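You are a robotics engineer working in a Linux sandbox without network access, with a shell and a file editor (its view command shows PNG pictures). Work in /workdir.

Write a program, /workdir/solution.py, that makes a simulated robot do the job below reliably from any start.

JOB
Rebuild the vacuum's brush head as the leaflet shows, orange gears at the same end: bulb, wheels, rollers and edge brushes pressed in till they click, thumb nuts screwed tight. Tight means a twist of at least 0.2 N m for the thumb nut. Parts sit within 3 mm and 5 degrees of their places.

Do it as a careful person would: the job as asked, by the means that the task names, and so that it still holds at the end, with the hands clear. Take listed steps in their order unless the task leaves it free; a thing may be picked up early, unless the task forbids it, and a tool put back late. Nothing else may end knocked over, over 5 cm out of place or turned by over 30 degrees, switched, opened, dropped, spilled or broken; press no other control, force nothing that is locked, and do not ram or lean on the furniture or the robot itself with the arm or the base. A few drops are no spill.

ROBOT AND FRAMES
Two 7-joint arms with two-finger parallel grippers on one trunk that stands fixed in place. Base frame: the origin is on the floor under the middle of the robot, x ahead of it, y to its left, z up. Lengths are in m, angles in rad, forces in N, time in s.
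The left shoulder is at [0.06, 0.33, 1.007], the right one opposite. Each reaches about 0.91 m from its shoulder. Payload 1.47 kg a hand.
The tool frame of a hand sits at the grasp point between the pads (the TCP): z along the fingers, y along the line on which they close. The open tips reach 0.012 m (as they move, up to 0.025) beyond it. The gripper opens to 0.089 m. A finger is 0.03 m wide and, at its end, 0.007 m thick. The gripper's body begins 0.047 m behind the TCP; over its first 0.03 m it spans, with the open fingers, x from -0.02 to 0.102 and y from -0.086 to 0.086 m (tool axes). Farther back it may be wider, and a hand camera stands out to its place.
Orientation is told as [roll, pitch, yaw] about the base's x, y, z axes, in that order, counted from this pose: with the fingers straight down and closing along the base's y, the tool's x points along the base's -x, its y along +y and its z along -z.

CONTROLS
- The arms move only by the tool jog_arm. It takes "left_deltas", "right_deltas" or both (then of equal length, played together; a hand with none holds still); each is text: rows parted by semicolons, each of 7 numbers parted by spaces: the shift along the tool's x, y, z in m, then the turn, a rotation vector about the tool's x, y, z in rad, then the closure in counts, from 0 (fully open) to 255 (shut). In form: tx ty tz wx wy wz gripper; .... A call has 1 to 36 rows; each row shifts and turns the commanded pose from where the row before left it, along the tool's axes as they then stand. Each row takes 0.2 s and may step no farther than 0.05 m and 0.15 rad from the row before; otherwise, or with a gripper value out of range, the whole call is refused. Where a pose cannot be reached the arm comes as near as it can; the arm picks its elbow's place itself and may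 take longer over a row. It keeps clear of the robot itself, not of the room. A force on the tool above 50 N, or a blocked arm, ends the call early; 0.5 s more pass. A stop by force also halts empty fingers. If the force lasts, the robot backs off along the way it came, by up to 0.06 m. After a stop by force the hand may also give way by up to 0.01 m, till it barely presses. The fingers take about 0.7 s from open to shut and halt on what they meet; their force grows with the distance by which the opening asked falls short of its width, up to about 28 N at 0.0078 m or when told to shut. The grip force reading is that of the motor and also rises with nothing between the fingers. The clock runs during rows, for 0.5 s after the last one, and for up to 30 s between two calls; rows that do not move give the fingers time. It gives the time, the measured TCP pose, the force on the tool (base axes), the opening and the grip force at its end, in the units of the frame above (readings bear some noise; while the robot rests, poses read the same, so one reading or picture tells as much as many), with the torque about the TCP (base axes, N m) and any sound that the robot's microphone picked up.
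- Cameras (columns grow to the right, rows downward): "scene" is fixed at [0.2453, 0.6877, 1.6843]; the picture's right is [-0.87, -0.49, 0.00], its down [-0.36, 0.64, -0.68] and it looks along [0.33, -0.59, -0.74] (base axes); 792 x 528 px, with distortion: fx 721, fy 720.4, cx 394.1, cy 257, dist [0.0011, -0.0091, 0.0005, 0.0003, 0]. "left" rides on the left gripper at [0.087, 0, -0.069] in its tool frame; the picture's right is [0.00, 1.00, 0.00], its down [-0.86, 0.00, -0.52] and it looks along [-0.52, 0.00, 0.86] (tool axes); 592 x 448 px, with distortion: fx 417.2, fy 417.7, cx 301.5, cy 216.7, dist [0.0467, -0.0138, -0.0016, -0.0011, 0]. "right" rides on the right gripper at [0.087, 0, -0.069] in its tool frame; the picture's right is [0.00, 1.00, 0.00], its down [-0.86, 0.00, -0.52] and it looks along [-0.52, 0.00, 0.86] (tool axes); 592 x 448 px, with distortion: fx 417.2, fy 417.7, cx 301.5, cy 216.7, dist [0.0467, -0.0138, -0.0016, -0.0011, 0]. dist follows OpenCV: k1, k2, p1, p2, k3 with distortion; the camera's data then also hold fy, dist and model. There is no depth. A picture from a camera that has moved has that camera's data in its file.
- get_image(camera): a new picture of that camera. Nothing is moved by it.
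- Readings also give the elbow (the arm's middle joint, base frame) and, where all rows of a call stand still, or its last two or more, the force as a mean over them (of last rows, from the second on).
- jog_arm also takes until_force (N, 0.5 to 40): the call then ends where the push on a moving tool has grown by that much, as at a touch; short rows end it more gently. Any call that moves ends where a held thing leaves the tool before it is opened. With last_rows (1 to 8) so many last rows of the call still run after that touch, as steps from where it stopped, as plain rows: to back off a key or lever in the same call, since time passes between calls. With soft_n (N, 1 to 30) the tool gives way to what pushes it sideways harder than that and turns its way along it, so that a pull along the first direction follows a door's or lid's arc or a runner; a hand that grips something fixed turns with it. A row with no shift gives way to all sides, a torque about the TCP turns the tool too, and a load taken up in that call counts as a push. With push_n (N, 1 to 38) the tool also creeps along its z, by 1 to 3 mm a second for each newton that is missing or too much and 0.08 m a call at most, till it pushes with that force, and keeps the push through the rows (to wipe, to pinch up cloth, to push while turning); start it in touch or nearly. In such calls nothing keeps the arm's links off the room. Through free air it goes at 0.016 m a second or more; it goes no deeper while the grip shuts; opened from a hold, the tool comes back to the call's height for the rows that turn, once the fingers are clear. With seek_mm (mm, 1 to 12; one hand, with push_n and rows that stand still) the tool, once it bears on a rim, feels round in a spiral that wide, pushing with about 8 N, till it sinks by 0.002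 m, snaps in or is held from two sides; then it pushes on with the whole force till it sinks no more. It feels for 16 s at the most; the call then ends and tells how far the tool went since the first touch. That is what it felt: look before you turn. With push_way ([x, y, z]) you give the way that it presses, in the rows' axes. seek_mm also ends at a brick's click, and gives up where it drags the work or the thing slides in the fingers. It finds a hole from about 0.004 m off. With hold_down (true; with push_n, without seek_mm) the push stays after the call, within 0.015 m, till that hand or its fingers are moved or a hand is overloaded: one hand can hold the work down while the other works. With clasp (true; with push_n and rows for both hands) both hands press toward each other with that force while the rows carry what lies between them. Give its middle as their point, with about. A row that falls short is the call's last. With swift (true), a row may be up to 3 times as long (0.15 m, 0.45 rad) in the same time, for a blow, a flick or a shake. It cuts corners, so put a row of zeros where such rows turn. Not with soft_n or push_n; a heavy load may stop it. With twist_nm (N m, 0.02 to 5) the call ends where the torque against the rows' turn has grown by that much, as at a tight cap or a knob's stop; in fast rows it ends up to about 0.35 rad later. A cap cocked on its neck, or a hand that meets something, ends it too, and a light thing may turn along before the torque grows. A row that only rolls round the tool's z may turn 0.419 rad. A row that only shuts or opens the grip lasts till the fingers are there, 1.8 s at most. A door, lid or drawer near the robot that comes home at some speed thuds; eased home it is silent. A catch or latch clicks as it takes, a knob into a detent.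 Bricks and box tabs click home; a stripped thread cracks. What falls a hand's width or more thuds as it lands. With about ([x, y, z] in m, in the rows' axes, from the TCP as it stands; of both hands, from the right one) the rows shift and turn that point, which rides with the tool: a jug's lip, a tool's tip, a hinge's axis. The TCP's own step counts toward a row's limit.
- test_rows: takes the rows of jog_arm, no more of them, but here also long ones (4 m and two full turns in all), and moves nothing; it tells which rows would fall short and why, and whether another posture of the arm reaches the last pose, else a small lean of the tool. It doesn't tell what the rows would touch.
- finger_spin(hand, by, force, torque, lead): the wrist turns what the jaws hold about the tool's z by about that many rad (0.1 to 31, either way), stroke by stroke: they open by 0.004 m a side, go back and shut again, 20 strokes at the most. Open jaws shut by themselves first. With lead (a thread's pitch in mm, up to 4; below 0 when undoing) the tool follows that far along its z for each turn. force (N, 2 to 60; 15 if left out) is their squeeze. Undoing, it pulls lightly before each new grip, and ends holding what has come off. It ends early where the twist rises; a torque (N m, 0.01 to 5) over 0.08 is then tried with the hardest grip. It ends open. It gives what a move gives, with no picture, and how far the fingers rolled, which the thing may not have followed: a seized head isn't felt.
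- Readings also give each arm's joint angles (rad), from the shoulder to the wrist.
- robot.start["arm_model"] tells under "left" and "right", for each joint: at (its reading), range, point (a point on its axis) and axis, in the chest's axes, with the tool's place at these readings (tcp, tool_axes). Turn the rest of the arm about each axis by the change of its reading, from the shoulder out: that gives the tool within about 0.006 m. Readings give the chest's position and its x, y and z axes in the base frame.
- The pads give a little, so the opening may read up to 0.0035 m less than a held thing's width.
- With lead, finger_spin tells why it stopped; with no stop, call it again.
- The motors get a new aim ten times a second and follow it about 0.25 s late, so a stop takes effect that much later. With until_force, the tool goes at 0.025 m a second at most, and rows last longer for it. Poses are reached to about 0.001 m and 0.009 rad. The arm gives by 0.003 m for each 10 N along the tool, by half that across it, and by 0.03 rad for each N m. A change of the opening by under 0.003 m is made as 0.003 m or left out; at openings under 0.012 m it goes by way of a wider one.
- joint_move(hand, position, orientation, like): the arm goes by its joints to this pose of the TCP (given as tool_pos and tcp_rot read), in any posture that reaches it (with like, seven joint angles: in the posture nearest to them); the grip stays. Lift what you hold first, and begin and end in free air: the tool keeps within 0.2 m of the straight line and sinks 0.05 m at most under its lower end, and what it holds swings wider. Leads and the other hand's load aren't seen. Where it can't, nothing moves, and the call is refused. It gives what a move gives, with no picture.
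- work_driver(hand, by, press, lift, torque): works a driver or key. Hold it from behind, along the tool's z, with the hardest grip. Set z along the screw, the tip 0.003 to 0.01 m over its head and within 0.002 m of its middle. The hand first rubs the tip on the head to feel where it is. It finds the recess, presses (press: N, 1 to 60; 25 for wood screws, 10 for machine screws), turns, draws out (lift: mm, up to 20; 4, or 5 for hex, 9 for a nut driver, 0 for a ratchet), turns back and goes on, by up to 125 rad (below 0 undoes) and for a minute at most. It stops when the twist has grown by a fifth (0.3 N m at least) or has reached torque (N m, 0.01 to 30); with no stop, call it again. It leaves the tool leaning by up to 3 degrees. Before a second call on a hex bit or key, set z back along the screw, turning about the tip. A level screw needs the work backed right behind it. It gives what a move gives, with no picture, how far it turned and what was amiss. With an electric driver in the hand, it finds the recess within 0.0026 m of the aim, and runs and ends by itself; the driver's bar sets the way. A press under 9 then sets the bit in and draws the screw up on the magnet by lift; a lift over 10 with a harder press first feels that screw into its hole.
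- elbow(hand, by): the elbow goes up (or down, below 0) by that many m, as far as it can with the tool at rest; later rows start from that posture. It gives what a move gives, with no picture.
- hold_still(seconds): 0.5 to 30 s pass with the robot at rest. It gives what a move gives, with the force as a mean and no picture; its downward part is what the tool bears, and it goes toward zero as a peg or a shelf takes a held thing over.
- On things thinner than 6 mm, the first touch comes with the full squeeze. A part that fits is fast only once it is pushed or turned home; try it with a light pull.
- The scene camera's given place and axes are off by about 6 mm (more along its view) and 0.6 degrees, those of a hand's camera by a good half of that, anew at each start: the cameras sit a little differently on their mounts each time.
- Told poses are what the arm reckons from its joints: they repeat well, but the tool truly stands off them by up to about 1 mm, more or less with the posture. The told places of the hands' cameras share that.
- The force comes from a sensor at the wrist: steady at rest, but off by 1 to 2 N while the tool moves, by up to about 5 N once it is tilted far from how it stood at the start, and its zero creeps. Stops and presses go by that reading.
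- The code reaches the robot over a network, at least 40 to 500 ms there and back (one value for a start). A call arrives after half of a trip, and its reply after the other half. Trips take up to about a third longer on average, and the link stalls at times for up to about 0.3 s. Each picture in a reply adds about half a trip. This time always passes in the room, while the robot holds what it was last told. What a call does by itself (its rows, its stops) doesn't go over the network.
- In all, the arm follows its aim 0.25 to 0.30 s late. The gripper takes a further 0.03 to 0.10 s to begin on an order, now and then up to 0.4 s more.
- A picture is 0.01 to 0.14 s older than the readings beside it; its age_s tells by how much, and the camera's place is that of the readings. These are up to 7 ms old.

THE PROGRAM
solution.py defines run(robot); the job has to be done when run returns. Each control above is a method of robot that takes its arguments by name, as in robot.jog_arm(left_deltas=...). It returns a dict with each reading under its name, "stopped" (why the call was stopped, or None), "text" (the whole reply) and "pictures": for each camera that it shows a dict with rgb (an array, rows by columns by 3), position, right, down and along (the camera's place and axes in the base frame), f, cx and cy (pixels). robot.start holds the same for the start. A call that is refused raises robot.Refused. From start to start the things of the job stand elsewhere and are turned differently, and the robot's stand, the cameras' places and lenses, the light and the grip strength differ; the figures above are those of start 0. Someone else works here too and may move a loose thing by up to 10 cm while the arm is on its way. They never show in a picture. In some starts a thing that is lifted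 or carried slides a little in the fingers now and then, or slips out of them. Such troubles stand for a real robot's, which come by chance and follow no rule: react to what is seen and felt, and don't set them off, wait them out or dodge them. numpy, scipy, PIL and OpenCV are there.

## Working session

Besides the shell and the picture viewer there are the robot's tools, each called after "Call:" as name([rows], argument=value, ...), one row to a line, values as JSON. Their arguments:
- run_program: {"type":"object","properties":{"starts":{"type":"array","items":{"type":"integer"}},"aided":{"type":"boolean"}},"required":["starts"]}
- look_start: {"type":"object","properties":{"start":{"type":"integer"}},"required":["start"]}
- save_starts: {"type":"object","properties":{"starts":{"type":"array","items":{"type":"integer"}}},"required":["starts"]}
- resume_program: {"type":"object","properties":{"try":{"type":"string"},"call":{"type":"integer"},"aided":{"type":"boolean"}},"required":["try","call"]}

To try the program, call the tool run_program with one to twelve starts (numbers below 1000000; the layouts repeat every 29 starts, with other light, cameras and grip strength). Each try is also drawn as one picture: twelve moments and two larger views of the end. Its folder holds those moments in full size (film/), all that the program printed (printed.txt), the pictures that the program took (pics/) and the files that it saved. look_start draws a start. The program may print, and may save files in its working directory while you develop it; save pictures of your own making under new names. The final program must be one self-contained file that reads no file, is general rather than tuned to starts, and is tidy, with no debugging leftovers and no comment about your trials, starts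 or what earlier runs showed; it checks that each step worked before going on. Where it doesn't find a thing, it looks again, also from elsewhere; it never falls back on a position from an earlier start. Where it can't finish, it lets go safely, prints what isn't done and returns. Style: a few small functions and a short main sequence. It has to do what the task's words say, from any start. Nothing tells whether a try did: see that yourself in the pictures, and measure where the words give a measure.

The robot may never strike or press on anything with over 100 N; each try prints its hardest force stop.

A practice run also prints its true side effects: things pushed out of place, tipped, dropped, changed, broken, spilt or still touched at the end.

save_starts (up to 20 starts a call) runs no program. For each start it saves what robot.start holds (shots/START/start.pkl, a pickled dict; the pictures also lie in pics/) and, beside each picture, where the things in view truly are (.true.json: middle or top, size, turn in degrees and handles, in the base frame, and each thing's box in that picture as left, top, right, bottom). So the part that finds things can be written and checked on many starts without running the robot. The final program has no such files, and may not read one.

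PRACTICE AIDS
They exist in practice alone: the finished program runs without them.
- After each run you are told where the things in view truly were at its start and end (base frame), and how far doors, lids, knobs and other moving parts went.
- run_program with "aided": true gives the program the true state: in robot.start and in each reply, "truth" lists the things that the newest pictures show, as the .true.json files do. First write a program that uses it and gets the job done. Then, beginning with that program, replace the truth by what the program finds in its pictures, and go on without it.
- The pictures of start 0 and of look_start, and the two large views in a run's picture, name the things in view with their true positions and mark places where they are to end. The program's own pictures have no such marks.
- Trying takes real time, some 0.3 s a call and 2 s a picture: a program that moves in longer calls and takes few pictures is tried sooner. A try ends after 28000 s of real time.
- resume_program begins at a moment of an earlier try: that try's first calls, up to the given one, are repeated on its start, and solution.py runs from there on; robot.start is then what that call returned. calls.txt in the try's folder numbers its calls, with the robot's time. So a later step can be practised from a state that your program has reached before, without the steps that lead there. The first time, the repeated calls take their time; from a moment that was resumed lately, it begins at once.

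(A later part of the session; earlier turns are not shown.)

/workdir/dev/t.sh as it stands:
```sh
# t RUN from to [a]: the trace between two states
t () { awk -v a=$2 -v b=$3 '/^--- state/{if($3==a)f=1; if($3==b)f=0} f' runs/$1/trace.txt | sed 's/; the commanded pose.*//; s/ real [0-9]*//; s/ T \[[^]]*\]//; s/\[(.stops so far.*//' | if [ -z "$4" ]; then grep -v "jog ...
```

```bash
cd /workdir; cat dev/lg.py; cat dev/tr.py; cat dev/logwrap.py; ls runs/027_start407 runs/027_start407/film; cat runs/027_start407/printed.txt | tail -30
```

```text
import pickle,cv2,numpy as np,glob,sys
def calls(run):
    out=[];p=glob.glob(f'/workdir/runs/{run}*/log.pkl')[0] if not run.startswith('/') else run
    for q in [p]+(sorted(glob.glob(p[:-4]+'[0-9]*.pkl')) if p.endswith('log.pkl') else []):
        f=open(q,'rb')
        while True:
            try: out.append(pickle.load(f))
            except (EOFError,pickle.UnpicklingError): break
    return out
def unpack(r):
    return {**r,'pictures':{k:{**p,'rgb':cv2.imdecode(p['rgb'],1)} for k,p in r['pictures'].items()}}
def tile(ims,cols,out='/workdir/view/a.png'):
    h=max(i.shape[0] for i in ims);w=max(i.shape[1] for i in ims);rows=(len(ims)+cols-1)//cols
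    W=np.zeros((rows*h,cols*w,3),np.uint8)
    for i,im in enumerate(ims): W[i//cols*h:i//cols*h+im.shape[0],i%cols*w:i%cols*w+im.shape[1]]=im
    cv2.imwrite(out,W)
def nice(rgb,sc=1,label=''):
    im=rgb.astype(np.float32);im=(255*(im/np.percentile(im,99.5)).clip(0,1)**0.75).astype(np.uint8)[...,::-1]
    im=cv2.resize(im,None,fx=sc,fy=sc,interpolation=cv2.INTER_CUBIC if sc>1 else cv2.INTER_AREA)
    cv2.putText(im,label,(4,14),0,0.5,(0,255,255),1);return im
if __name__=='__main__':  # lg.py cols scale run:n,n,n ...
    ims=[]
    for a in sys.argv[3:]:
        run,ns=a.split(':');C=calls(run+'/' if 'start' in run else run) if False else calls('/workdir/runs/'+run+'/log.pkl')
        for n in ns.split(','):
            for k,p in unpack(C[int(n)][2])['pictures'].items(): ims.append(nice(p['rgb'],float(sys.argv[2])*592/p['rgb'].shape[1],f'{run} #{n} {k}'))
    tile(ims,int(sys.argv[1]))


# ---- development only: tracing and checkpoints
def _wrap(cls, name, fmt):
    f = getattr(cls, name) if cls else globals()[name]
    def g(*a, **k):
        r = f(*a, **k); trace('    ' + name, fmt(r, *a, **k)); return r
    setattr(cls, name, g) if cls else globals().__setitem__(name, g)
def _show(P):
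    s = steps(P); return np.round(np.r_[s[:3] * 1e3, np.degrees(s[3:])], 1).tolist()
def _true(p):
    T = [t for t in _TRUTH[0] or [] if p.name.split()[-1] in t['name'] and 'tray' not in t['name']]
    if not T: return ''
    t = min(T, key=lambda t: np.linalg.norm(t['centre'] - p.pose[:3, 3]))
    return 'true %s yaw %s tilt %s' % (np.round((t['centre'] - p.pose[:3, 3]) * 1e3, 1).tolist(), t['yaw'], t['tilt'])
_TRUTH = [None]
_wrap(Bench, 'match', lambda r, s, v, t, st, sp, sw: '%s span %.3f -> %.2f %s' % (t.name, sp, r, _show(inv(t.seat.pose) @ t.pose) + ['SEAT'] if hasattr(t, 'seat') and t.base is t.seat.base and not t.loose else _show(t.local)) if sp != 0.018 else '.')
_wrap(Bench, 'calibrate', lambda r, s, a: (r, _show(inv(MOUNT) @ a.mount.local), _show(s.shell.local)))
_wrap(None, 'inspect', lambda r, b, p, tol: '%s %s' % (p.name, _true(p)))
_wrap(Bench, 'confirm', lambda r, s, v, p: '%s %s %.2f seat %.1f' % (p.name, r, support(v, [p], s.known, False), 1e3 * apart(p.pose, p.seat.pose)[0]))
_wrap(Bench, 'locate', lambda r, s, v, p: '%s local %s %s' % (p.name, _show(p.local), _true(p)))
_wrap(None, 'next_move', lambda r, b, p: '=== NO PLAN' if r is None else '=== %s %s %s grasp %s open %s %s' % (p.name, r.arm.side, tuple(r.grip), _show(r.grasp @ DOWN), np.round(r.openings, 3), '' if r.site is p.seat else 'SPARE %s' % _show(r.site.local)))
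def _frames(b): return [b.table, b.shell, *b.trays, *b.parts, *b.arms, *[a.mount for a in b.arms], *[p.seat for p in b.parts]]
def save(b, tag=''):
    F = _frames(b); ix = lambda f: None if f is None else [i for i, g in enumerate(F) if g is f][0]
    r = b.arms[0].robot
    st = dict(frames=[(ix(f.base), f.local, getattr(f, 'loose', None)) for f in F], known=[ix(f) for f in b.known],
              arms=[(a.aim, a.closure) for a in b.arms], start={k: v for k, v in _START[0].items() if k != 'pictures'},
              extra={k: v for k, v in b.__dict__.items() if k in ('edge', 'sides', 'origins')})
    _pk.dump(st, open('state%d.pkl' % r._n, 'wb')); trace('--- state', r._n, tag)
_START = [None]
def load(robot, path):
    st = _pk.load(open(path, 'rb')); now = robot.start; robot.start = _START[0] = st['start']; b = Bench(robot); F = _frames(b)
    for f, (base, local, loose) in zip(F[:-len(b.parts)], st['frames']):
        f.base, f.local = None if base is None else F[base], local
        if loose is not None: f.loose = loose
    b.known = [F[i] for i in st['known']]; b.__dict__.update(st['extra']); robot._n = int(path.split('state')[-1][:-4])
    for a, (aim, cl) in zip(b.arms, st['arms']):
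        a.aim, a.closure = aim, cl
        if a.side + '_tool_pos' in now: a.note(now)
        else: a.local = aim
    return b
_look = Arm.look
def _look2(s, *a):
    v = _look(s, *a)
    for p in _BENCH[0].parts:
        if p.base is s: trace('    held %s %s' % (p.name, _true(p)))
    return v
Arm.look = _look2
_wrap(None, 'lower', lambda r, p: '%s HIGH %.1f' % (p.name, r * 1e3))
_wrap(None, 'rub', lambda r, p, reach: '%s %.3f RUBBED %.1f' % (p.name, reach, height_of(p) * 1e3))
_wrap(Bench, 'rummage', lambda r, s, v, p, pt, sp, lk: '%s %d views span %.3f -> %.2f %s' % (p.name, len(v), sp, r[0], _show(r[1])))
_wrap(Bench, 'hunt', lambda r, s, p: '%s on %s %s %s' % (p.name, getattr(p.base, 'name', 'table'), _show(p.local), _true(p)))
_wrap(None, 'gauge', lambda r, b, p: '%s slid %s' % (p.name, _show(p.local @ p.plan.grasp)[:3]))
_tp = Bench.try_pose
def _tp2(s, v, p, pose):
    r = _tp(s, v, p, pose)
    if __import__('sys')._getframe(1).f_code.co_name == 'inspect' or __import__('sys')._getframe(2).f_code.co_name == 'inspect':
        trace('    seatfit %s %d views %.2f out %.1f' % (p.name, len(v), r[0], 1e3 * p.shape.distance(carry(inv(p.seat.pose) @ r[1], p.shape.skin)).max()), _show(inv(p.seat.pose) @ r[1])[:3])
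    return r
Bench.try_pose = _tp2
_install = install
def install(b, part):
    save(b, part.name)
    try: return _install(b, part)
    except Exception as e:
        import traceback; print('DEV FAIL', part.name, repr(e)); trace(traceback.format_exc())
        raise
_ptb = put_trays_back
def put_trays_back(b, places):
    b.origins = places; save(b, 'trays'); _ptb(b, places)
_wrap(Bench, 'survey', lambda r, b: (b.edge, b.sides))
_wrap(None, 'slide', lambda r, b, t, *a: '%s %s' % (t.name, _show(t.local)))
_BENCH = [None]
_binit = Bench.__init__
def _binit2(s, r): _binit(s, r); _BENCH[0] = s
Bench.__init__ = _binit2
_sf = []
def snap(n):
    b = _BENCH[0]; F = _frames(b); ix = lambda f: None if f is None else [i for i, g in enumerate(F) if g is f][0]
    if not _sf: _sf.append(open('snaps.pkl', 'wb'))
    _pk.dump((n, dict(frames=[(ix(f.base), f.local, getattr(f, 'loose', None)) for f in F], known=[ix(f) for f in b.known], extra=dict(edge=b.edge, sides=b.sides))), _sf[0]); _sf[0].flush()


# ---- development only: log every call
import pickle as _pk, time as _tm, builtins as _bi
_tf = []; GUARD = 8400
def trace(*a):
    if not _tf: _tf.append(open('trace.txt', 'w'))
    _bi.print(*a, file=_tf[0], flush=True)
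def print(*a):
    trace(*a); _bi.print(*a)
class _Log:
    def __init__(s, r):
        s._r = r; s.start = r.start; s.Refused = r.Refused; s._n = 0; s._f = open('log.pkl', 'wb'); s._t = _tm.time()
        _pk.dump(('start', {}, s._pack(r.start)), s._f)
    def _pack(s, r):
        r = dict(r); P = {}
        for k, p in (r.get('pictures') or {}).items():
            P[k] = {**p, 'rgb': cv2.imencode('.png', p['rgb'])[1]}
        r['pictures'] = P
        return r
    def __getattr__(s, name):
        def call(**k):
            if _tm.time() - s._t > GUARD: _bi.print('DEV GUARD'); raise SystemExit
            if s.__dict__.get('_last') == 'get_image': snap(s._n)
            s._last = name; r = getattr(s._r, name)(**k); s._n += 1
            _pk.dump((name, k, s._pack(r)), s._f); s._f.flush()
            if s._f.tell() > 3e7: s._f = open('log%05d.pkl' % s._n, 'wb')
            h = k.get('hand') or k.get('camera') or ('left' if 'left_deltas' in k else 'right')
            if name == 'get_image': _TRUTH[0] = r.get('truth'); trace('  #%d pic %s  real %.0f' % (s._n, h, _tm.time() - s._t)); return r
            ex = [(a, b) for a, b in r.items() if not a.startswith(('left_', 'right_', 'chest', 'text', 'truth', 'stopped', 'pictures', 'arm_model')) and a != 't' and 'allow' not in a]
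            g = lambda n: r.get(h + '_' + n)
            if g('tool_pos') is None: trace('  #%d %s' % (s._n, name), r.get('text')); return r
            trace('  #%d t%.0f %s %s' % (s._n, r['t'], name[:5], h[0].upper()), {a: b for a, b in k.items() if 'deltas' not in a and a not in ('hand', 'position', 'orientation', 'like', 'push_way')} or '',
                  np.round(np.array(g('tool_pos')) * 1e3 - [0, 0, 750], 1).tolist(), np.round(np.degrees(g('tcp_rot')), 1).tolist(), 'F', g('wrist_force'), 'T', g('ft_torque'), 'w%.1f' % (g('gripper_width') * 1e3), 'f%.0f' % g('finger_force'),
                  'q3 %.2f' % g('joint angles')[2] if abs(g('joint angles')[2]) > 0.4 else '', (r['stopped'] or '').replace('the force on the tool changed by as much as was asked','FORCE').replace('stopped in ','')[:70], ex or '')
            return r
        return call
_run = run
def run(robot):
    _START[0] = robot.start; _run(_Log(robot))
runs/027_start407:
calls.txt
film
film.png
log.pkl
log00339.pkl
log00595.pkl
pics
printed.txt
snaps.pkl
solution.py
state120.pkl
state140.pkl
state160.pkl
state180.pkl
state200.pkl
state223.pkl
state243.pkl
state270.pkl
state297.pkl
state329.pkl
state33.pkl
state346.pkl
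state379.pkl
state420.pkl
state461.pkl
state507.pkl
state569.pkl
state631.pkl
state89.pkl
trace.txt

runs/027_start407/film:
00_0s.png
01_59s.png
02_123s.png
03_177s.png
04_248s.png
05_349s.png
06_543s.png
07_789s.png
08_1118s.png
09_1310s.png
10_1534s.png
11_1795s.png
Mishap: the front roller is not where it was.
Mishap: the front roller is not where it was.
Mishap: the squeegee is not where it was.
Mishap: the edge brush is not where it was.
Mishap: the edge brush is not where it was.
The brush head is rebuilt.
```

```bash
cd /workdir; source dev/t.sh; t 027_start407 329 420 a 230
```

```text
--- state 329 thumb nut
    next_move === thumb nut right (1, 26, -4.5, (0, 0, 0), 0) grasp [0.0, 0.0, 20.0, 0.0, 0.0, -40.0] open [0.042 0.042] 
  #330 t703 jog_a R  [553.0, -411.0, 106.1] [-0.1, 0.0, -129.5] F [1.2, -0.7, 0.5] w60.0 f0   
  #331 pic right 
    match sole tray span 0.012 -> 0.46 [675.8, -382.4, -0.2, 0.0, 0.0, -89.8]
    match thumb nut span 0.015 -> 0.80 [32.2, -125.4, 10.1, -0.0, -0.1, -0.0]
    locate thumb nut local [32.2, -125.4, 10.1, -0.0, -0.1, -0.0] 
  #332 t706 jog_a R  [551.0, -415.2, 65.0] [-0.1, 0.1, -129.9] F [1.1, -0.8, 0.5] w42.2 f0   
  #333 t708 jog_a R {'until_force': 5} [550.2, -414.9, 30.1] [-0.1, 0.1, -129.9] F [1.2, -0.8, 0.8] w42.2 f0   
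  #334 t709 jog_a R  [550.1, -414.8, 30.1] [-0.1, 0.1, -129.9] F [1.1, -0.9, 0.8] w25.1 f28   
  #335 t711 jog_a R  [550.3, -415.0, 55.0] [-0.1, 0.1, -129.9] F [1.1, -0.9, 0.5] w25.1 f28   
  #336 t715 jog_a R  [654.7, -118.4, 149.2] [-0.1, -0.2, -49.3] F [1.3, -0.8, 0.5] w25.1 f28   
  #337 pic right 
    held thumb nut 
    match shell span 0.012 -> 0.52 [582.0, -69.8, 0.8, -0.0, -0.1, -89.6]
  #338 t720 jog_a R {'until_force': 6} [654.7, -119.4, 93.2] [-0.2, -0.2, -49.3] F [1.3, -0.8, 0.4] w25.1 f28   
  #339 pic right 
    held thumb nut 
  #340 t721 jog_a R {'until_force': 6} [654.7, -119.2, 90.3] [-0.1, -0.2, -49.3] F [1.2, -0.7, 0.5] w25.1 f28   
  #341 t723 jog_a R {'until_force': 4} [654.9, -119.6, 80.4] [-0.1, -0.2, -49.2] F [0.7, -0.9, 1.2] w25.1 f28  row 7 (right hand): FORCE
    lower thumb nut HIGH 4.4
  #342 t789 finge R {'by': 31, 'force': 25, 'torque': 0.3, 'lead': 1.0} [654.9, -120.1, 76.4] [0.2, 0.5, 20.0] F [1.1, -1.0, 0.8] w38.0 f0 q3 -0.49  [('fingers rolled', 20.769), ('strokes', 7)]
  #343 t852 finge R {'by': 31, 'force': 25, 'torque': 0.3, 'lead': 1.0} [655.0, -121.8, 73.5] [0.4, 0.4, 30.0] F [1.3, -1.1, 0.7] w38.0 f0 q3 -0.44  [('fingers rolled', 15.533), ('strokes', 6)]
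  #344 t875 finge R {'by': 31, 'force': 25, 'torque': 0.3, 'lead': 1.0} [654.7, -121.9, 73.7] [0.2, -0.3, 125.4] F [1.4, -1.0, 0.8] w38.0 f0  the twist at the wrist rose to the torque asked for [('fingers rolled', 1.082), ('stroke
  #345 t876 jog_a R  [654.7, -121.9, 73.7] [0.2, -0.3, 125.4] F [1.3, -1.1, 0.8] w42.2 f0   
  #346 t878 jog_a R  [654.9, -121.9, 100.0] [0.1, -0.3, 125.4] F [1.2, -1.1, 0.8] w42.2 f0   
--- state 346 thumb nut
    next_move === thumb nut right (1, 26, 0, (0, 0, 2), 0) grasp [-0.0, 0.0, 22.5, 0.0, -0.0, -180.0] open [0.042 0.042] SPARE [-14.5, -2.4, 10.0, -0.0, -0.0, 89.8]
  #347 t887 jog_a R  [527.8, -349.6, 106.6] [-0.1, -0.3, 90.5] F [1.2, -1.1, 1.0] w60.0 f0   
  #348 pic right 
    match sole tray span 0.012 -> 0.55 [675.6, -372.7, -0.2, -0.0, 0.0, -89.5]
    match thumb nut span 0.015 -> 0.70 [-22.4, -148.8, 10.1, 0.1, 0.0, -0.0]
    locate thumb nut local [-22.4, -148.8, 10.1, 0.1, 0.0, -0.0] 
  #349 t889 jog_a R  [527.1, -352.7, 66.7] [0.2, 0.1, 90.5] F [1.2, -1.0, 0.7] w42.2 f0   
  #350 t891 jog_a R {'until_force': 5} [526.5, -352.1, 32.3] [0.2, 0.1, 90.5] F [1.1, -1.0, 1.0] w42.2 f0   
  #351 t897 jog_a R  [526.1, -352.0, 32.4] [0.3, 0.1, 90.5] F [-0.5, -1.0, 0.9] w28.1 f28   
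  #352 t898 jog_a R  [526.3, -352.0, 56.2] [0.1, 0.1, 90.6] F [1.7, -1.1, -2.4] w28.1 f28   
  #353 t903 jog_a R  [673.3, -357.7, 106.9] [0.0, -0.1, -179.8] F [1.1, -1.1, 1.0] w25.8 f28   
  #354 pic right 
    held thumb nut 
    match sole tray span 0.012 -> 0.43 [662.7, -384.8, -0.1, 0.0, 0.1, -89.4]
  #355 t905 jog_a R  [660.7, -370.2, 108.2] [0.0, 0.1, -179.4] F [1.3, -1.1, 1.0] w25.8 f28   
  #356 pic right 
    held thumb nut 
    match sole tray span 0.012 -> 0.40 [662.7, -385.0, 0.2, -0.0, 0.1, -89.3]
  #357 t910 jog_a R {'until_force': 6} [660.3, -370.8, 40.4] [0.0, 0.0, -179.4] F [1.2, -1.1, 1.0] w25.8 f28   
  #358 pic right 
    held thumb nut 
  #359 t911 jog_a R {'until_force': 6} [660.5, -370.9, 37.5] [0.0, 0.0, -179.4] F [1.3, -1.0, 0.9] w25.8 f27   
  #360 t912 jog_a R {'until_force': 4} [660.6, -370.9, 37.4] [0.0, 0.1, -179.4] F [1.4, -1.0, 1.2] w25.8 f28  row 3 (right hand): FORCE
    lower thumb nut HIGH 4.7
  #361 t913 jog_a R  [660.5, -370.9, 37.3] [0.0, 0.1, -179.4] F [1.2, -1.0, 1.0] w42.2 f0   
  #362 t915 jog_a R  [660.5, -370.8, 63.9] [0.1, 0.1, -179.4] F [1.4, -1.1, 0.8] w42.2 f0   
    next_move === thumb nut right (1, 26, -4.5, (0, 0, 0), 0) grasp [0.0, 0.0, 20.0, 0.0, 0.0, 180.0] open [0.042 0.042] 
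  #363 t917 jog_a R  [660.0, -370.4, 104.2] [0.0, -0.1, -179.9] F [1.2, -1.2, 0.9] w60.0 f0   
  #364 pic right 
    match sole tray span 0.012 -> 0.47 [661.5, -385.1, -0.4, 0.0, 0.2, -89.1]
    match thumb nut span 0.015 -> 0.76 [-15.6, -0.2, 10.0, -0.0, -0.2, 89.8]
    locate thumb nut local [-15.6, -0.2, 10.0, -0.0, -0.2, 89.8] 
  #365 t919 jog_a R  [660.8, -369.5, 64.6] [0.0, 0.0, -179.4] F [1.3, -1.1, 0.8] w42.2 f0   
  #366 t921 jog_a R {'until_force': 5} [660.8, -369.4, 29.7] [0.0, 0.0, -179.4] F [1.3, -1.0, 0.9] w42.2 f0   
  #367 t922 jog_a R  [660.6, -369.4, 29.4] [0.0, 0.0, -179.4] F [1.1, -1.2, 0.9] w24.7 f28   
  #368 t924 jog_a R  [661.0, -369.5, 54.4] [0.0, 0.0, -179.4] F [1.2, -1.1, 0.6] w24.7 f28   
  #369 t929 jog_a R  [655.1, -18.6, 150.9] [0.0, -0.1, 50.5] F [1.2, -0.7, 0.9] w24.7 f28   
  #370 pic right 
    held thumb nut 
    match shell span 0.012 -> 0.55 [583.4, -69.5, -0.1, 0.1, -0.0, -91.8]
  #371 t933 jog_a R {'until_force': 6} [658.6, -21.8, 92.2] [0.0, -0.1, 48.2] F [1.2, -1.0, 0.8] w24.7 f28   
  #372 pic right 
    held thumb nut 
  #373 t934 jog_a R {'until_force': 6} [657.8, -21.6, 88.6] [0.0, -0.1, 48.2] F [1.2, -1.0, 0.9] w24.7 f28   
  #374 t936 jog_a R {'until_force': 4} [658.3, -21.8, 79.7] [0.0, 0.0, 48.2] F [1.6, -1.2, 1.6] w24.7 f28  row 7 (right hand): FORCE
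    lower thumb nut HIGH 5.0
  #375 t998 finge R {'by': 31, 'force': 25, 'torque': 0.3, 'lead': 1.0} [658.8, -22.9, 76.9] [0.5, 0.4, 38.2] F [1.5, -0.9, 0.9] w38.0 f0   [('fingers rolled', 15.882), ('strokes', 6)]
  #376 t1061 finge R {'by': 31, 'force': 25, 'torque': 0.3, 'lead': 1.0} [656.8, -22.3, 74.7] [0.4, -0.1, 37.2] F [1.4, -0.9, 0.9] w38.0 f0   [('fingers rolled', 15.708), ('strokes', 6)]
  #377 t1097 finge R {'by': 31, 'force': 25, 'torque': 0.3, 'lead': 1.0} [657.3, -20.8, 73.7] [0.0, -0.2, 98.1] F [1.2, -0.6, 0.9] w38.0 f0  the twist at the wrist rose to the torque asked for [('fingers rolled', 5.376), ('strokes
  #378 t1098 jog_a R  [657.3, -20.8, 73.7] [0.0, -0.2, 98.1] F [1.2, -0.6, 0.9] w42.2 f0   
  #379 t1100 jog_a R  [657.1, -20.7, 99.8] [-0.1, -0.2, 98.1] F [1.1, -0.8, 0.9] w42.2 f0   
--- state 379 front roller
    next_move === front roller right (1, 16.4, -7, (0, 0, 0), 0) grasp [0.0, 0.0, 17.9, 0.0, 0.0, 0.0] open [0.032 0.032] 
  #380 t1106 jog_a R  [585.0, -492.2, 109.0] [0.1, 0.1, -88.9] F [1.1, -0.5, 0.5] w60.0 f0   
  #381 pic right 
    match sole tray span 0.012 -> 0.37 [660.7, -385.3, -0.6, 0.0, 0.1, -88.9]
    confirm front roller False 0.00 seat 360.3
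  #382 t1111 jog_a R  [621.2, -449.2, 430.9] [0.1, 32.9, -179.8] F [1.4, -0.9, 1.3] w88.9 f0   
  #383 pic right 
    match sole tray span 0.250 -> 0.55 [663.2, -385.5, 0.8, -0.0, -0.0, -89.3]
Mishap: the front roller is not where it was.
  #384 t1118 jog_a R  [625.9, -478.8, 239.3] [-0.1, 0.1, 165.7] F [1.3, -1.0, 0.8] w88.9 f0   
  #385 pic right 
  #386 t1121 jog_a R  [585.9, -509.9, 240.6] [0.1, 0.0, 90.7] F [1.3, -0.9, 1.4] w88.9 f0   
  #387 pic right 
  #388 t1126 jog_a R  [606.6, -431.9, 241.0] [0.1, -0.2, -120.1] F [1.3, -0.6, 1.2] w88.9 f0   
  #389 pic right 
    rummage front roller 3 views span 0.120 -> 0.50 [530.2, -418.4, 763.0, 1.2, 8.1, 170.6]
  #390 t1134 jog_a R  [520.4, -416.4, 104.4] [0.1, 0.0, 169.1] F [1.4, -1.2, 1.2] w88.9 f0   
  #391 pic right 
  #392 t1137 jog_a R  [529.2, -407.6, 103.5] [0.2, 0.1, 94.5] F [1.5, -0.8, 0.9] w88.9 f0   
  #393 pic right 
  #394 t1142 jog_a R  [526.2, -428.3, 104.4] [0.1, 0.0, -116.0] F [1.8, -0.7, 1.1] w88.9 f0   
  #395 pic right 
    rummage front roller 3 views span 0.012 -> 0.59 [529.4, -418.2, 763.5, -3.9, 0.4, 169.9]
    hunt front roller on sole tray [31.1, -134.2, 12.7, 2.3, 1.9, -100.7] 
    next_move === front roller right (1, 16.4, -7, (0, 0, 0), 0) grasp [0.0, 0.0, 17.9, 0.0, 0.0, 0.0] open [0.024 0.032] 
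  #396 t1150 jog_a R  [526.6, -417.5, 106.0] [0.0, 2.5, 169.8] F [1.4, -1.0, 1.2] w60.0 f0   
  #397 pic right 
    match sole tray span 0.012 -> 0.34 [661.4, -382.6, -0.2, 0.0, -0.0, -88.2]
    confirm front roller True 0.52 seat 280.1
    locate front roller local [31.2, -132.4, 12.7, 2.3, 1.9, -100.1] 
  #398 t1151 jog_a R  [527.7, -417.4, 65.8] [0.0, 2.8, 171.8] F [1.0, -0.8, 1.0] w24.7 f0   
  #399 t1154 jog_a R {'until_force': 5} [528.7, -417.3, 32.4] [0.0, 2.8, 171.8] F [1.3, -1.2, 1.7] w24.7 f0  row 1 (right hand): FORCE
  #400 t1154 jog_a R  [528.8, -417.1, 32.6] [0.0, 2.8, 171.8] F [1.6, -0.6, 1.7] w16.3 f28   
  #401 t1156 jog_a R  [529.5, -417.6, 57.4] [0.0, 2.8, 171.8] F [1.4, -0.9, 1.0] w16.3 f28   
  #402 t1160 jog_a R  [507.0, -142.7, 151.4] [-0.1, 0.1, -91.6] F [1.7, -1.1, 0.8] w16.3 f28   
  #403 pic right 
    held front roller 
    match shell span 0.012 -> 0.53 [581.9, -69.4, 0.6, -0.0, 0.0, -91.3]
  #404 t1165 jog_a R {'until_force': 6} [505.8, -143.6, 97.2] [-0.1, 0.1, -91.3] F [1.6, -1.0, 1.2] w16.3 f28   
  #405 pic right 
    held front roller 
  #406 t1166 jog_a R {'until_force': 6} [506.4, -143.4, 93.3] [-0.1, 0.1, -91.3] F [1.6, -1.0, 1.2] w16.3 f28   
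  #407 t1168 jog_a R {'until_force': 4} [505.6, -143.1, 79.0] [-0.1, 0.2, -91.3] F [1.6, -0.9, 1.5] w16.3 f28  row 10 (right hand): FORCE
    lower front roller HIGH 1.8
  #408 t1170 jog_a R  [505.6, -143.1, 79.0] [-0.1, 0.2, -91.3] F [1.7, -1.0, 1.3] w32.3 f0   
  #409 t1171 jog_a R  [506.2, -143.5, 104.8] [-0.1, 0.2, -91.3] F [1.6, -1.2, 1.1] w32.3 f0   
  #410 t1174 jog_a R  [499.1, -145.3, 156.6] [0.1, 0.0, -157.4] F [1.7, -0.9, 1.1] w88.5 f0   
  #411 pic right 
  #412 t1177 jog_a R  [500.9, -137.8, 156.4] [0.2, -0.1, 128.0] F [1.6, -1.1, 1.1] w88.5 f0   
  #413 pic right 
  #414 t1182 jog_a R  [506.0, -149.1, 156.1] [0.3, 0.1, -82.8] F [1.8, -0.7, 0.9] w88.5 f0   
  #415 pic right 
    match shell span 0.012 -> 0.51 [582.0, -69.5, 0.3, -0.0, 0.0, -91.3]
    seatfit front roller 3 views 0.55 out 1.4 [0.1, 0.1, -0.9]
    seatfit front roller 3 views 0.55 out 1.4 [0.1, 0.1, -0.9]
    inspect front roller 
  #416 t1186 jog_a R  [505.4, -143.2, 100.6] [0.0, -0.3, -91.2] F [1.8, -0.8, 1.2] w0.0 f21   
  #417 t1188 jog_a R {'until_force': 4} [505.3, -142.7, 90.6] [0.0, -0.3, -91.2] F [1.8, -0.8, 1.5] w0.0 f21  row 6 (right hand): FORCE
  #418 t1190 jog_a R {'push_n': 15, 'soft_n': 1} [508.2, -142.3, 90.5] [0.5, -0.1, -91.2] F [0.8, -0.8, 13.8] w0.0 f22   [('heard', 'snap')]
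  #419 t1191 jog_a R {'push_n': 2, 'soft_n': 1} [506.2, -143.2, 90.4] [-0.2, -0.1, -91.2] F [1.9, -1.1, 3.8] w0.0 f22   
  #420 t1192 jog_a R  [505.0, -143.4, 110.1] [-0.2, -0.1, -91.2] F [1.6, -1.0, 1.2] w0.0 f22   
```

```bash
cd /workdir; source dev/t.sh; cat runs/027_start417/printed.txt; grep "^--- state" runs/027_start417/trace.txt | tr '\n' ';'; echo; t 027_start417 329 406 a 200 | grep -v " pic \|held " | head -90
```

```text
Mishap: the fingers did not get hold of the thumb nut.
Mishap: the fingers did not get hold of the thumb nut.
Mishap: the fingers did not get hold of the thumb nut.
Mishap: the edge brush is not where it was.
The brush head is rebuilt.
--- state 33 circuit board;--- state 89 bulb;--- state 116 idler gear;--- state 136 bearing block;--- state 156 bearing block;--- state 176 motor;--- state 196 lens;--- state 216 brush roll;--- state 236 rear wheel;--- state 263 rear wheel;--- state 288 sole plate;--- state 329 thumb nut;--- state 406 thumb nut;--- state 423 front roller;--- state 437 front roller;--- state 464 squeegee;--- state 484 edge brush;--- state 546 edge brush;--- state 574 trays;
--- state 329 thumb nut
    next_move === thumb nut right (1, 26, -4.5, (0, 0, 0), 0) grasp [0.0, 0.0, 20.0, -0.0, -0.0, -100.0] open [0.042 0.042] 
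  #330 t708 jog_a R  [550.0, -412.5, 105.3] [0.3, -0.2, 170.0] F [-0.2, -0.7, -0.3] w60.4 f0   
    match sole tray span 0.012 -> 0.37 [675.8, -383.7, 0.0, 0.0, 0.0, -89.6]
    match thumb nut span 0.015 -> 0.79 [30.4, -126.0, 10.0, 0.0, -0.0, 0.0]
    locate thumb nut local [30.4, -126.0, 10.0, 0.0, -0.0, 0.0] 
  #332 t710 jog_a R  [548.6, -414.9, 66.1] [-0.1, 0.0, 170.6] F [-0.3, -0.7, -0.3] w42.4 f0   
  #333 t712 jog_a R {'until_force': 5} [549.7, -415.2, 39.8] [-0.1, 0.0, 170.6] F [-0.2, -0.8, 0.3] w42.4 f0  row 1 (right hand): FORCE
  #334 t714 jog_a R  [549.6, -415.0, 74.2] [-0.1, 0.0, 170.6] F [-0.2, -0.8, -0.3] w42.4 f0   
Mishap: the fingers did not get hold of the thumb nut.
  #335 t716 jog_a R  [549.7, -414.7, 103.7] [-0.1, 0.0, 170.6] F [-0.3, -0.7, -0.6] w42.4 f0   
  #336 t717 jog_a R  [549.8, -414.2, 145.5] [-0.1, 0.1, 170.6] F [-0.5, -0.6, -0.2] w42.4 f0   
  #337 t718 jog_a R  [591.5, -422.4, 238.7] [-0.2, -0.1, 170.1] F [-0.4, -1.2, -0.2] w88.7 f0   
  #339 t721 jog_a R  [554.3, -455.9, 240.4] [0.0, 0.2, 95.4] F [-0.4, -0.7, -0.2] w88.7 f0   
  #341 t726 jog_a R  [568.2, -376.9, 239.5] [0.2, -0.2, -115.2] F [-0.5, -0.6, -0.4] w88.7 f0   
    rummage thumb nut 3 views span 0.120 -> 0.83 [550.4, -414.9, 760.1, -0.3, -0.1, -89.6]
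  #343 t729 jog_a R  [538.1, -412.5, 98.0] [0.1, -0.1, 170.2] F [-0.4, -0.7, -0.1] w88.7 f0   
  #345 t733 jog_a R  [549.2, -403.4, 99.0] [0.1, -0.1, 95.7] F [-0.3, -0.7, -0.4] w88.7 f0   
  #347 t738 jog_a R  [544.9, -425.9, 98.0] [-0.1, -0.2, -115.4] F [-0.4, -0.8, -0.2] w88.7 f0   
    rummage thumb nut 3 views span 0.012 -> 0.79 [550.0, -415.1, 760.1, 0.2, -0.1, -89.0]
    hunt thumb nut on sole tray [30.6, -126.0, 10.1, 0.2, -0.1, 120.6] 
    next_move === thumb nut right (1, 26, -4.5, (0, 0, 0), 0) grasp [0.0, 0.0, 20.0, 0.0, 0.0, 160.0] open [0.042 0.042] 
  #349 t742 jog_a R  [550.4, -415.7, 105.2] [-0.3, 0.2, -169.0] F [-0.2, -0.8, -0.4] w59.7 f0   
    match sole tray span 0.012 -> 0.51 [675.5, -383.7, -0.1, 0.0, -0.2, -89.5]
    confirm thumb nut True 0.83 seat 314.4
    locate thumb nut local [30.3, -125.7, 10.1, 0.2, -0.1, 120.6] 
  #351 t744 jog_a R  [550.1, -415.2, 65.7] [0.2, 0.0, -168.9] F [-0.3, -0.7, -0.1] w41.6 f0   
  #352 t746 jog_a R {'until_force': 5} [549.3, -415.1, 39.7] [0.3, 0.0, -168.9] F [-0.2, -0.5, 0.3] w41.6 f0  row 1 (right hand): FORCE
  #353 t747 jog_a R  [549.1, -415.4, 74.5] [0.2, 0.0, -168.9] F [-0.4, -0.7, -0.5] w41.6 f0   
Mishap: the fingers did not get hold of the thumb nut.
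  #354 t749 jog_a R  [549.1, -415.2, 104.2] [0.2, 0.1, -168.9] F [-0.4, -0.6, -0.6] w41.6 f0   
  #355 t750 jog_a R  [548.5, -415.2, 145.0] [-0.1, 0.5, -168.9] F [-0.2, -0.7, 0.1] w41.6 f0   
  #356 t751 jog_a R  [590.8, -423.0, 239.1] [-0.3, -0.1, 170.0] F [-0.4, -0.8, -0.2] w88.7 f0   
  #358 t754 jog_a R  [553.5, -457.1, 240.0] [-0.4, 0.0, 95.7] F [-0.3, -0.7, 0.0] w88.7 f0   
  #360 t759 jog_a R  [568.2, -377.0, 240.3] [0.0, 0.0, -115.1] F [-0.1, -0.8, -0.3] w88.7 f0   
    rummage thumb nut 3 views span 0.120 -> 0.82 [549.9, -415.1, 760.1, -0.2, 0.7, 31.1]
  #362 t762 jog_a R  [538.3, -413.4, 99.7] [0.0, 0.0, 170.0] F [-0.3, -0.5, -0.4] w88.7 f0   
  #364 t766 jog_a R  [548.5, -403.9, 99.2] [0.0, 0.0, 95.7] F [-0.3, -1.0, 0.0] w88.7 f0   
  #366 t771 jog_a R  [545.0, -425.6, 99.0] [0.1, 0.1, -115.4] F [0.0, -0.9, 0.0] w88.7 f0   
    rummage thumb nut 3 views span 0.012 -> 0.79 [550.0, -415.3, 760.0, -0.2, -0.2, 31.5]
    hunt thumb nut on sole tray [30.5, -125.7, 10.2, 0.2, 0.1, -119.0] 
    next_move === thumb nut right (1, 26, -4.5, (0, 0, 0), 0) grasp [0.0, 0.0, 20.0, 0.0, 0.0, 60.0] open [0.042 0.042] 
  #368 t774 jog_a R  [549.5, -415.6, 104.3] [0.2, 0.1, -148.7] F [0.0, -0.8, -0.3] w60.0 f0   
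    match sole tray span 0.012 -> 0.57 [675.0, -384.0, -0.6, 0.1, -0.1, -89.7]
    confirm thumb nut True 0.83 seat 314.8
    locate thumb nut local [30.6, -125.6, 10.3, 0.1, 0.1, -119.0] 
  #370 t777 jog_a R  [549.1, -415.5, 65.1] [0.2, 0.1, -148.6] F [-0.2, -0.7, -0.2] w42.0 f0   
  #371 t779 jog_a R {'until_force': 5} [549.2, -415.6, 39.5] [0.3, 0.1, -148.6] F [-0.1, -0.5, 0.4] w42.0 f0  row 1 (right hand): FORCE
  #372 t780 jog_a R  [548.8, -415.6, 73.8] [0.2, 0.1, -148.6] F [-0.2, -0.6, -0.2] w42.0 f0   
Mishap: the fingers did not get hold of the thumb nut.
  #373 t782 jog_a R  [549.3, -415.6, 104.1] [0.2, 0.2, -148.6] F [-0.2, -0.6, -0.3] w42.0 f0   
  #374 t783 jog_a R  [549.1, -415.1, 144.5] [0.2, 0.2, -148.6] F [-0.1, -0.4, -0.4] w42.0 f0   
  #375 t785 jog_a R  [590.8, -422.2, 239.8] [0.1, 0.2, 170.2] F [-0.4, -0.8, -0.5] w88.7 f0   
  #377 t788 jog_a R  [554.0, -456.7, 240.4] [-0.1, 0.3, 95.6] F [-0.1, -0.6, -0.2] w88.7 f0   
  #379 t793 jog_a R  [568.3, -376.8, 240.6] [-0.2, 0.1, -115.3] F [-0.1, -0.7, -0.1] w88.7 f0   
    rummage thumb nut 3 views span 0.120 -> 0.82 [549.9, -415.0, 759.5, -0.4, 0.2, 151.4]
  #381 t797 jog_a R  [538.6, -412.8, 97.6] [-0.1, -0.1, 170.2] F [0.0, -0.7, 0.1] w88.7 f0   
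  #383 t800 jog_a R  [549.1, -403.6, 97.4] [-0.1, -0.2, 95.6] F [-0.4, -0.8, -0.3] w88.7 f0   
  #385 t806 jog_a R  [544.4, -425.9, 98.1] [-0.1, 0.0, -115.4] F [-0.3, -0.9, 0.0] w88.7 f0   
    rummage thumb nut 3 views span 0.012 -> 0.81 [550.2, -415.3, 759.5, -0.3, -0.4, 151.7]
    hunt thumb nut on sole tray [30.6, -125.0, 10.3, 0.1, 0.3, -58.6] 
    next_move === thumb nut right (1, 26, -4.5, (0, 0, 0), 0) grasp [0.0, 0.0, 20.0, 0.0, 0.0, -60.0] open [0.042 0.042] 
  #387 t810 jog_a R  [550.1, -415.1, 104.9] [0.0, 0.3, 151.6] F [-0.4, -1.2, 0.0] w60.0 f0   
    match sole tray span 0.012 -> 0.48 [675.2, -383.9, 0.1, -0.0, -0.0, -89.5]
    confirm thumb nut True 0.79 seat 314.5
    locate thumb nut local [30.4, -125.3, 10.3, 0.1, 0.3, -58.6] 
  #389 t812 jog_a R  [549.1, -415.4, 64.8] [-0.3, 0.0, 151.7] F [-0.2, -1.0, -0.3] w42.0 f0   
  #390 t814 jog_a R {'until_force': 5} [550.0, -415.5, 30.2] [-0.4, 0.1, 151.7] F [-0.3, -0.8, -0.1] w42.0 f0   
  #391 t815 jog_a R  [550.0, -415.5, 30.1] [-0.4, 0.1, 151.7] F [-0.2, -0.8, -0.1] w25.6 f28   
  #392 t816 jog_a R  [550.2, -415.2, 54.9] [-0.4, 0.1, 151.7] F [-0.4, -0.9, -0.2] w25.6 f28   
  #393 t822 jog_a R  [651.2, -120.1, 150.0] [0.0, -0.1, -50.1] F [-0.1, -0.9, -0.1] w25.6 f28   
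    match shell span 0.012 -> 0.56 [579.6, -70.7, 1.1, 0.1, -0.0, -90.2]
  #395 t826 jog_a R {'until_force': 6} [651.6, -121.1, 92.3] [0.0, -0.1, -50.3] F [-0.1, -0.7, -0.1] w25.6 f28   
  #397 t827 jog_a R {'until_force': 6} [652.1, -120.7, 89.4] [0.0, -0.1, -50.3] F [-0.1, -0.8, -0.4] w25.6 f28   
  #398 t829 jog_a R {'until_force': 4} [652.2, -120.7, 84.1] [0.0, 0.0, -50.3] F [-0.2, -1.2, 0.0] w25.6 f28  row 5 (right hand): FORCE
    lower thumb nut HIGH 8.7
  #399 t835 jog_a R {'push_n': 4} [652.5, -121.1, 80.6] [-0.1, -0.3, -50.1] F [0.0, -1.8, 4.1] w25.6 f28   
  #400 t836 jog_a R {'push_n': 2, 'soft_n': 1} [652.5, -121.1, 80.5] [-0.1, -0.3, -50.1] F [0.2, -1.0, 2.3] w25.6 f28   
    rub thumb nut 0.002 RUBBED 5.1
  #401 t838 jog_a R {'until_force': 4} [652.5, -121.1, 80.6] [-0.1, -0.3, -50.1] F [1.0, -0.6, 0.5] w25.6 f28  row 3 (right hand): FORCE
    lower thumb nut HIGH 5.2
  #402 t902 finge R {'by': 31, 'force': 25, 'torque': 0.3, 'lead': 1.0} [651.5, -123.2, 77.3] [0.7, 0.4, 19.5] F [-0.1, -0.6, 0.0] w38.4 f0 q3 -0.48  [('fingers rolled', 20.769), ('strokes', 7)]
  #403 t963 finge R {'by': 31, 'force': 25, 'torque': 0.3, 'lead': 1.0} [651.6, -122.8, 74.6] [0.8, -0.2, 29.5] F [0.1, -0.5, -0.1] w38.0 f0 q3 -0.43  [('fingers rolled', 15.533), ('strokes', 6)]
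  #404 t986 finge R {'by': 31, 'force': 25, 'torque': 0.3, 'lead': 1.0} [650.6, -122.4, 74.4] [-0.1, -0.9, 131.3] F [-0.1, -0.4, -0.4] w38.0 f0  the twist at the wrist rose to the torque asked for [('
  #405 t988 jog_a R  [650.6, -122.4, 74.4] [-0.1, -0.9, 131.3] F [-0.2, -0.3, -0.3] w42.0 f0   
  #406 t989 jog_a R  [650.8, -123.0, 100.4] [-0.1, -0.9, 131.3] F [-0.1, -0.3, -0.2] w42.0 f0   
```

```bash
cd /workdir; source dev/t.sh; sed -n '1,/^--- state 33 /p' runs/027_start417/trace.txt | grep "match thumb\|match edge\|match sole" | cut -c1-150;  t 027_start417 406 423 "" 200 | head; cat dev/off.py; python3 dev/lg.py 2 1 027_start417:331,338,340,407 && echo ok
```

```text
    match sole tray span 0.250 -> 0.59 [689.9, -279.3, 0.1, 0.0, -0.1, -89.9]
    match sole plate span 0.250 -> 0.65 [-0.3, 58.3, 12.7, 0.3, -0.0, -0.0]
    match thumb nut span 0.250 -> 0.81 [29.7, -124.4, 10.0, -0.1, 0.0, 0.0]
    match thumb nut span 0.250 -> 0.80 [-30.3, -124.7, 10.0, -0.0, 0.0, 0.0]
    match edge brush span 0.250 -> 0.64 [122.5, -128.8, 9.7, -69.3, 69.3, 69.3]
    match edge brush span 0.250 -> 0.63 [-95.3, -129.8, 13.3, 0.0, 0.0, 90.2]
--- state 406 thumb nut
    next_move === thumb nut right (1, 26, -4.5, (0, 0, 0), 0) grasp [0.0, 0.0, 20.0, -0.0, -0.0, -100.0] open [0.042 0.042] 
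  #408 pic right 
    match sole tray span 0.012 -> 0.45 [675.2, -384.5, -0.4, -0.0, -0.1, -89.6]
    match thumb nut span 0.015 -> 0.80 [-30.2, -125.8, 10.1, -0.1, 0.1, 0.0]
    locate thumb nut local [-30.2, -125.8, 10.1, -0.1, 0.1, 0.0] 
  #414 pic right 
    held thumb nut 
    match shell span 0.012 -> 0.58 [580.5, -69.0, 1.2, 0.1, -0.1, -92.5]
  #416 pic right 
# offline helpers: exec this
import sys,glob,time,json
sys.path.insert(0,'/workdir/dev')
from lg import *
for _f in sorted(glob.glob(__import__('os').environ.get('SRC','/workdir/src')+'/*.py')): exec(compile(open(_f).read(),_f,'exec'))
np.set_printoptions(precision=2,suppress=True,linewidth=200)
def tool_of(r,h): return shift(*r[h+'_tool_pos'])@turn(*Rotation.from_euler('xyz',r[h+'_tcp_rot']).as_rotvec())@DOWN
def view_at(C,n,mounts=None):
    h=C[n][1]['camera'];r=[c[2] for c in C[:n] if h+'_tool_pos' in c[2]][-1];p=unpack(C[n][2])['pictures'][h]
    v=View(p,mounts[h] if mounts else Frame(local=MOUNT),tool_of(r,h),r[h+'_gripper_width']);v.rgb=p['rgb'];v.truth=C[n][2].get('truth');return v
def overlay(v,shown,scene=None,sc=1.5,label=''):
    im=nice(v.rgb,sc,label)
    for _,t,pts,n in traces([v],shown,scene or shown):
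        for u in (v.pixels(carry(t.pose,pts))+0.5)*sc-0.5: cv2.circle(im,(int(u[0]*16),int(u[1]*16)),8,(255,0,255),-1,cv2.LINE_AA,4)
    return im
def show(P): s=steps(P);return np.r_[s[:3]*1e3,np.degrees(s[3:])]
import pickle
def bench_at(run,n):
    st=pickle.load(open(f'/workdir/runs/{run}/state{n}.pkl','rb'))
    class R: start=st['start']
    b=Bench(R());F=[b.table, b.shell, *b.trays, *b.parts, *b.arms, *[a.mount for a in b.arms]]
    seats=[p.seat for p in b.parts]
    for f,(base,local,loose) in zip(F,st['frames']):
        f.base,f.local=None if base is None else F[base],local
        if loose is not None: f.loose=loose
    b.known=[F[i] for i in st['known']];b.__dict__.update(st['extra']);b.sides=getattr(b,'sides',None) or (-0.67,0.6);return b
def states(run): return sorted(int(f.split('state')[-1][:-4]) for f in glob.glob(f'/workdir/runs/{run}/state*.pkl'))
_RUNS={}
def snap_at(run,n,b=None):
    """bench as believed after picture n, and that view"""
    if run not in _RUNS: _RUNS[run]=calls(f'/workdir/runs/{run}/log.pkl'),dict(calls(f'/workdir/runs/{run}/snaps.pkl'))
    C,S=_RUNS[run];st=S[n];off=0
    if 'arm_model' in C[0][2] and C[0][2]['t']==0: start=C[0][2]
    else: start=pickle.load(open('/workdir/runs/017_start3/state33.pkl','rb'))['start'];off=min(S)-[c[0] for c in C].index('get_image')
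    class R: pass
    R.start=start
    b=b or Bench(R());F=[b.table, b.shell, *b.trays, *b.parts, *b.arms, *[a.mount for a in b.arms]]
    for f,(base,local,loose) in zip(F,st['frames']):
        f.base,f.local=None if base is None else F[base],local
        if loose is not None: f.loose=loose
    b.known=[F[i] for i in st['known']];b.__dict__.update(st['extra']);b.sides=getattr(b,'sides',None) or (-0.67,0.6)
    return b,view_at(C,n-off,{a.side:a.mount for a in b.arms})
ok
```

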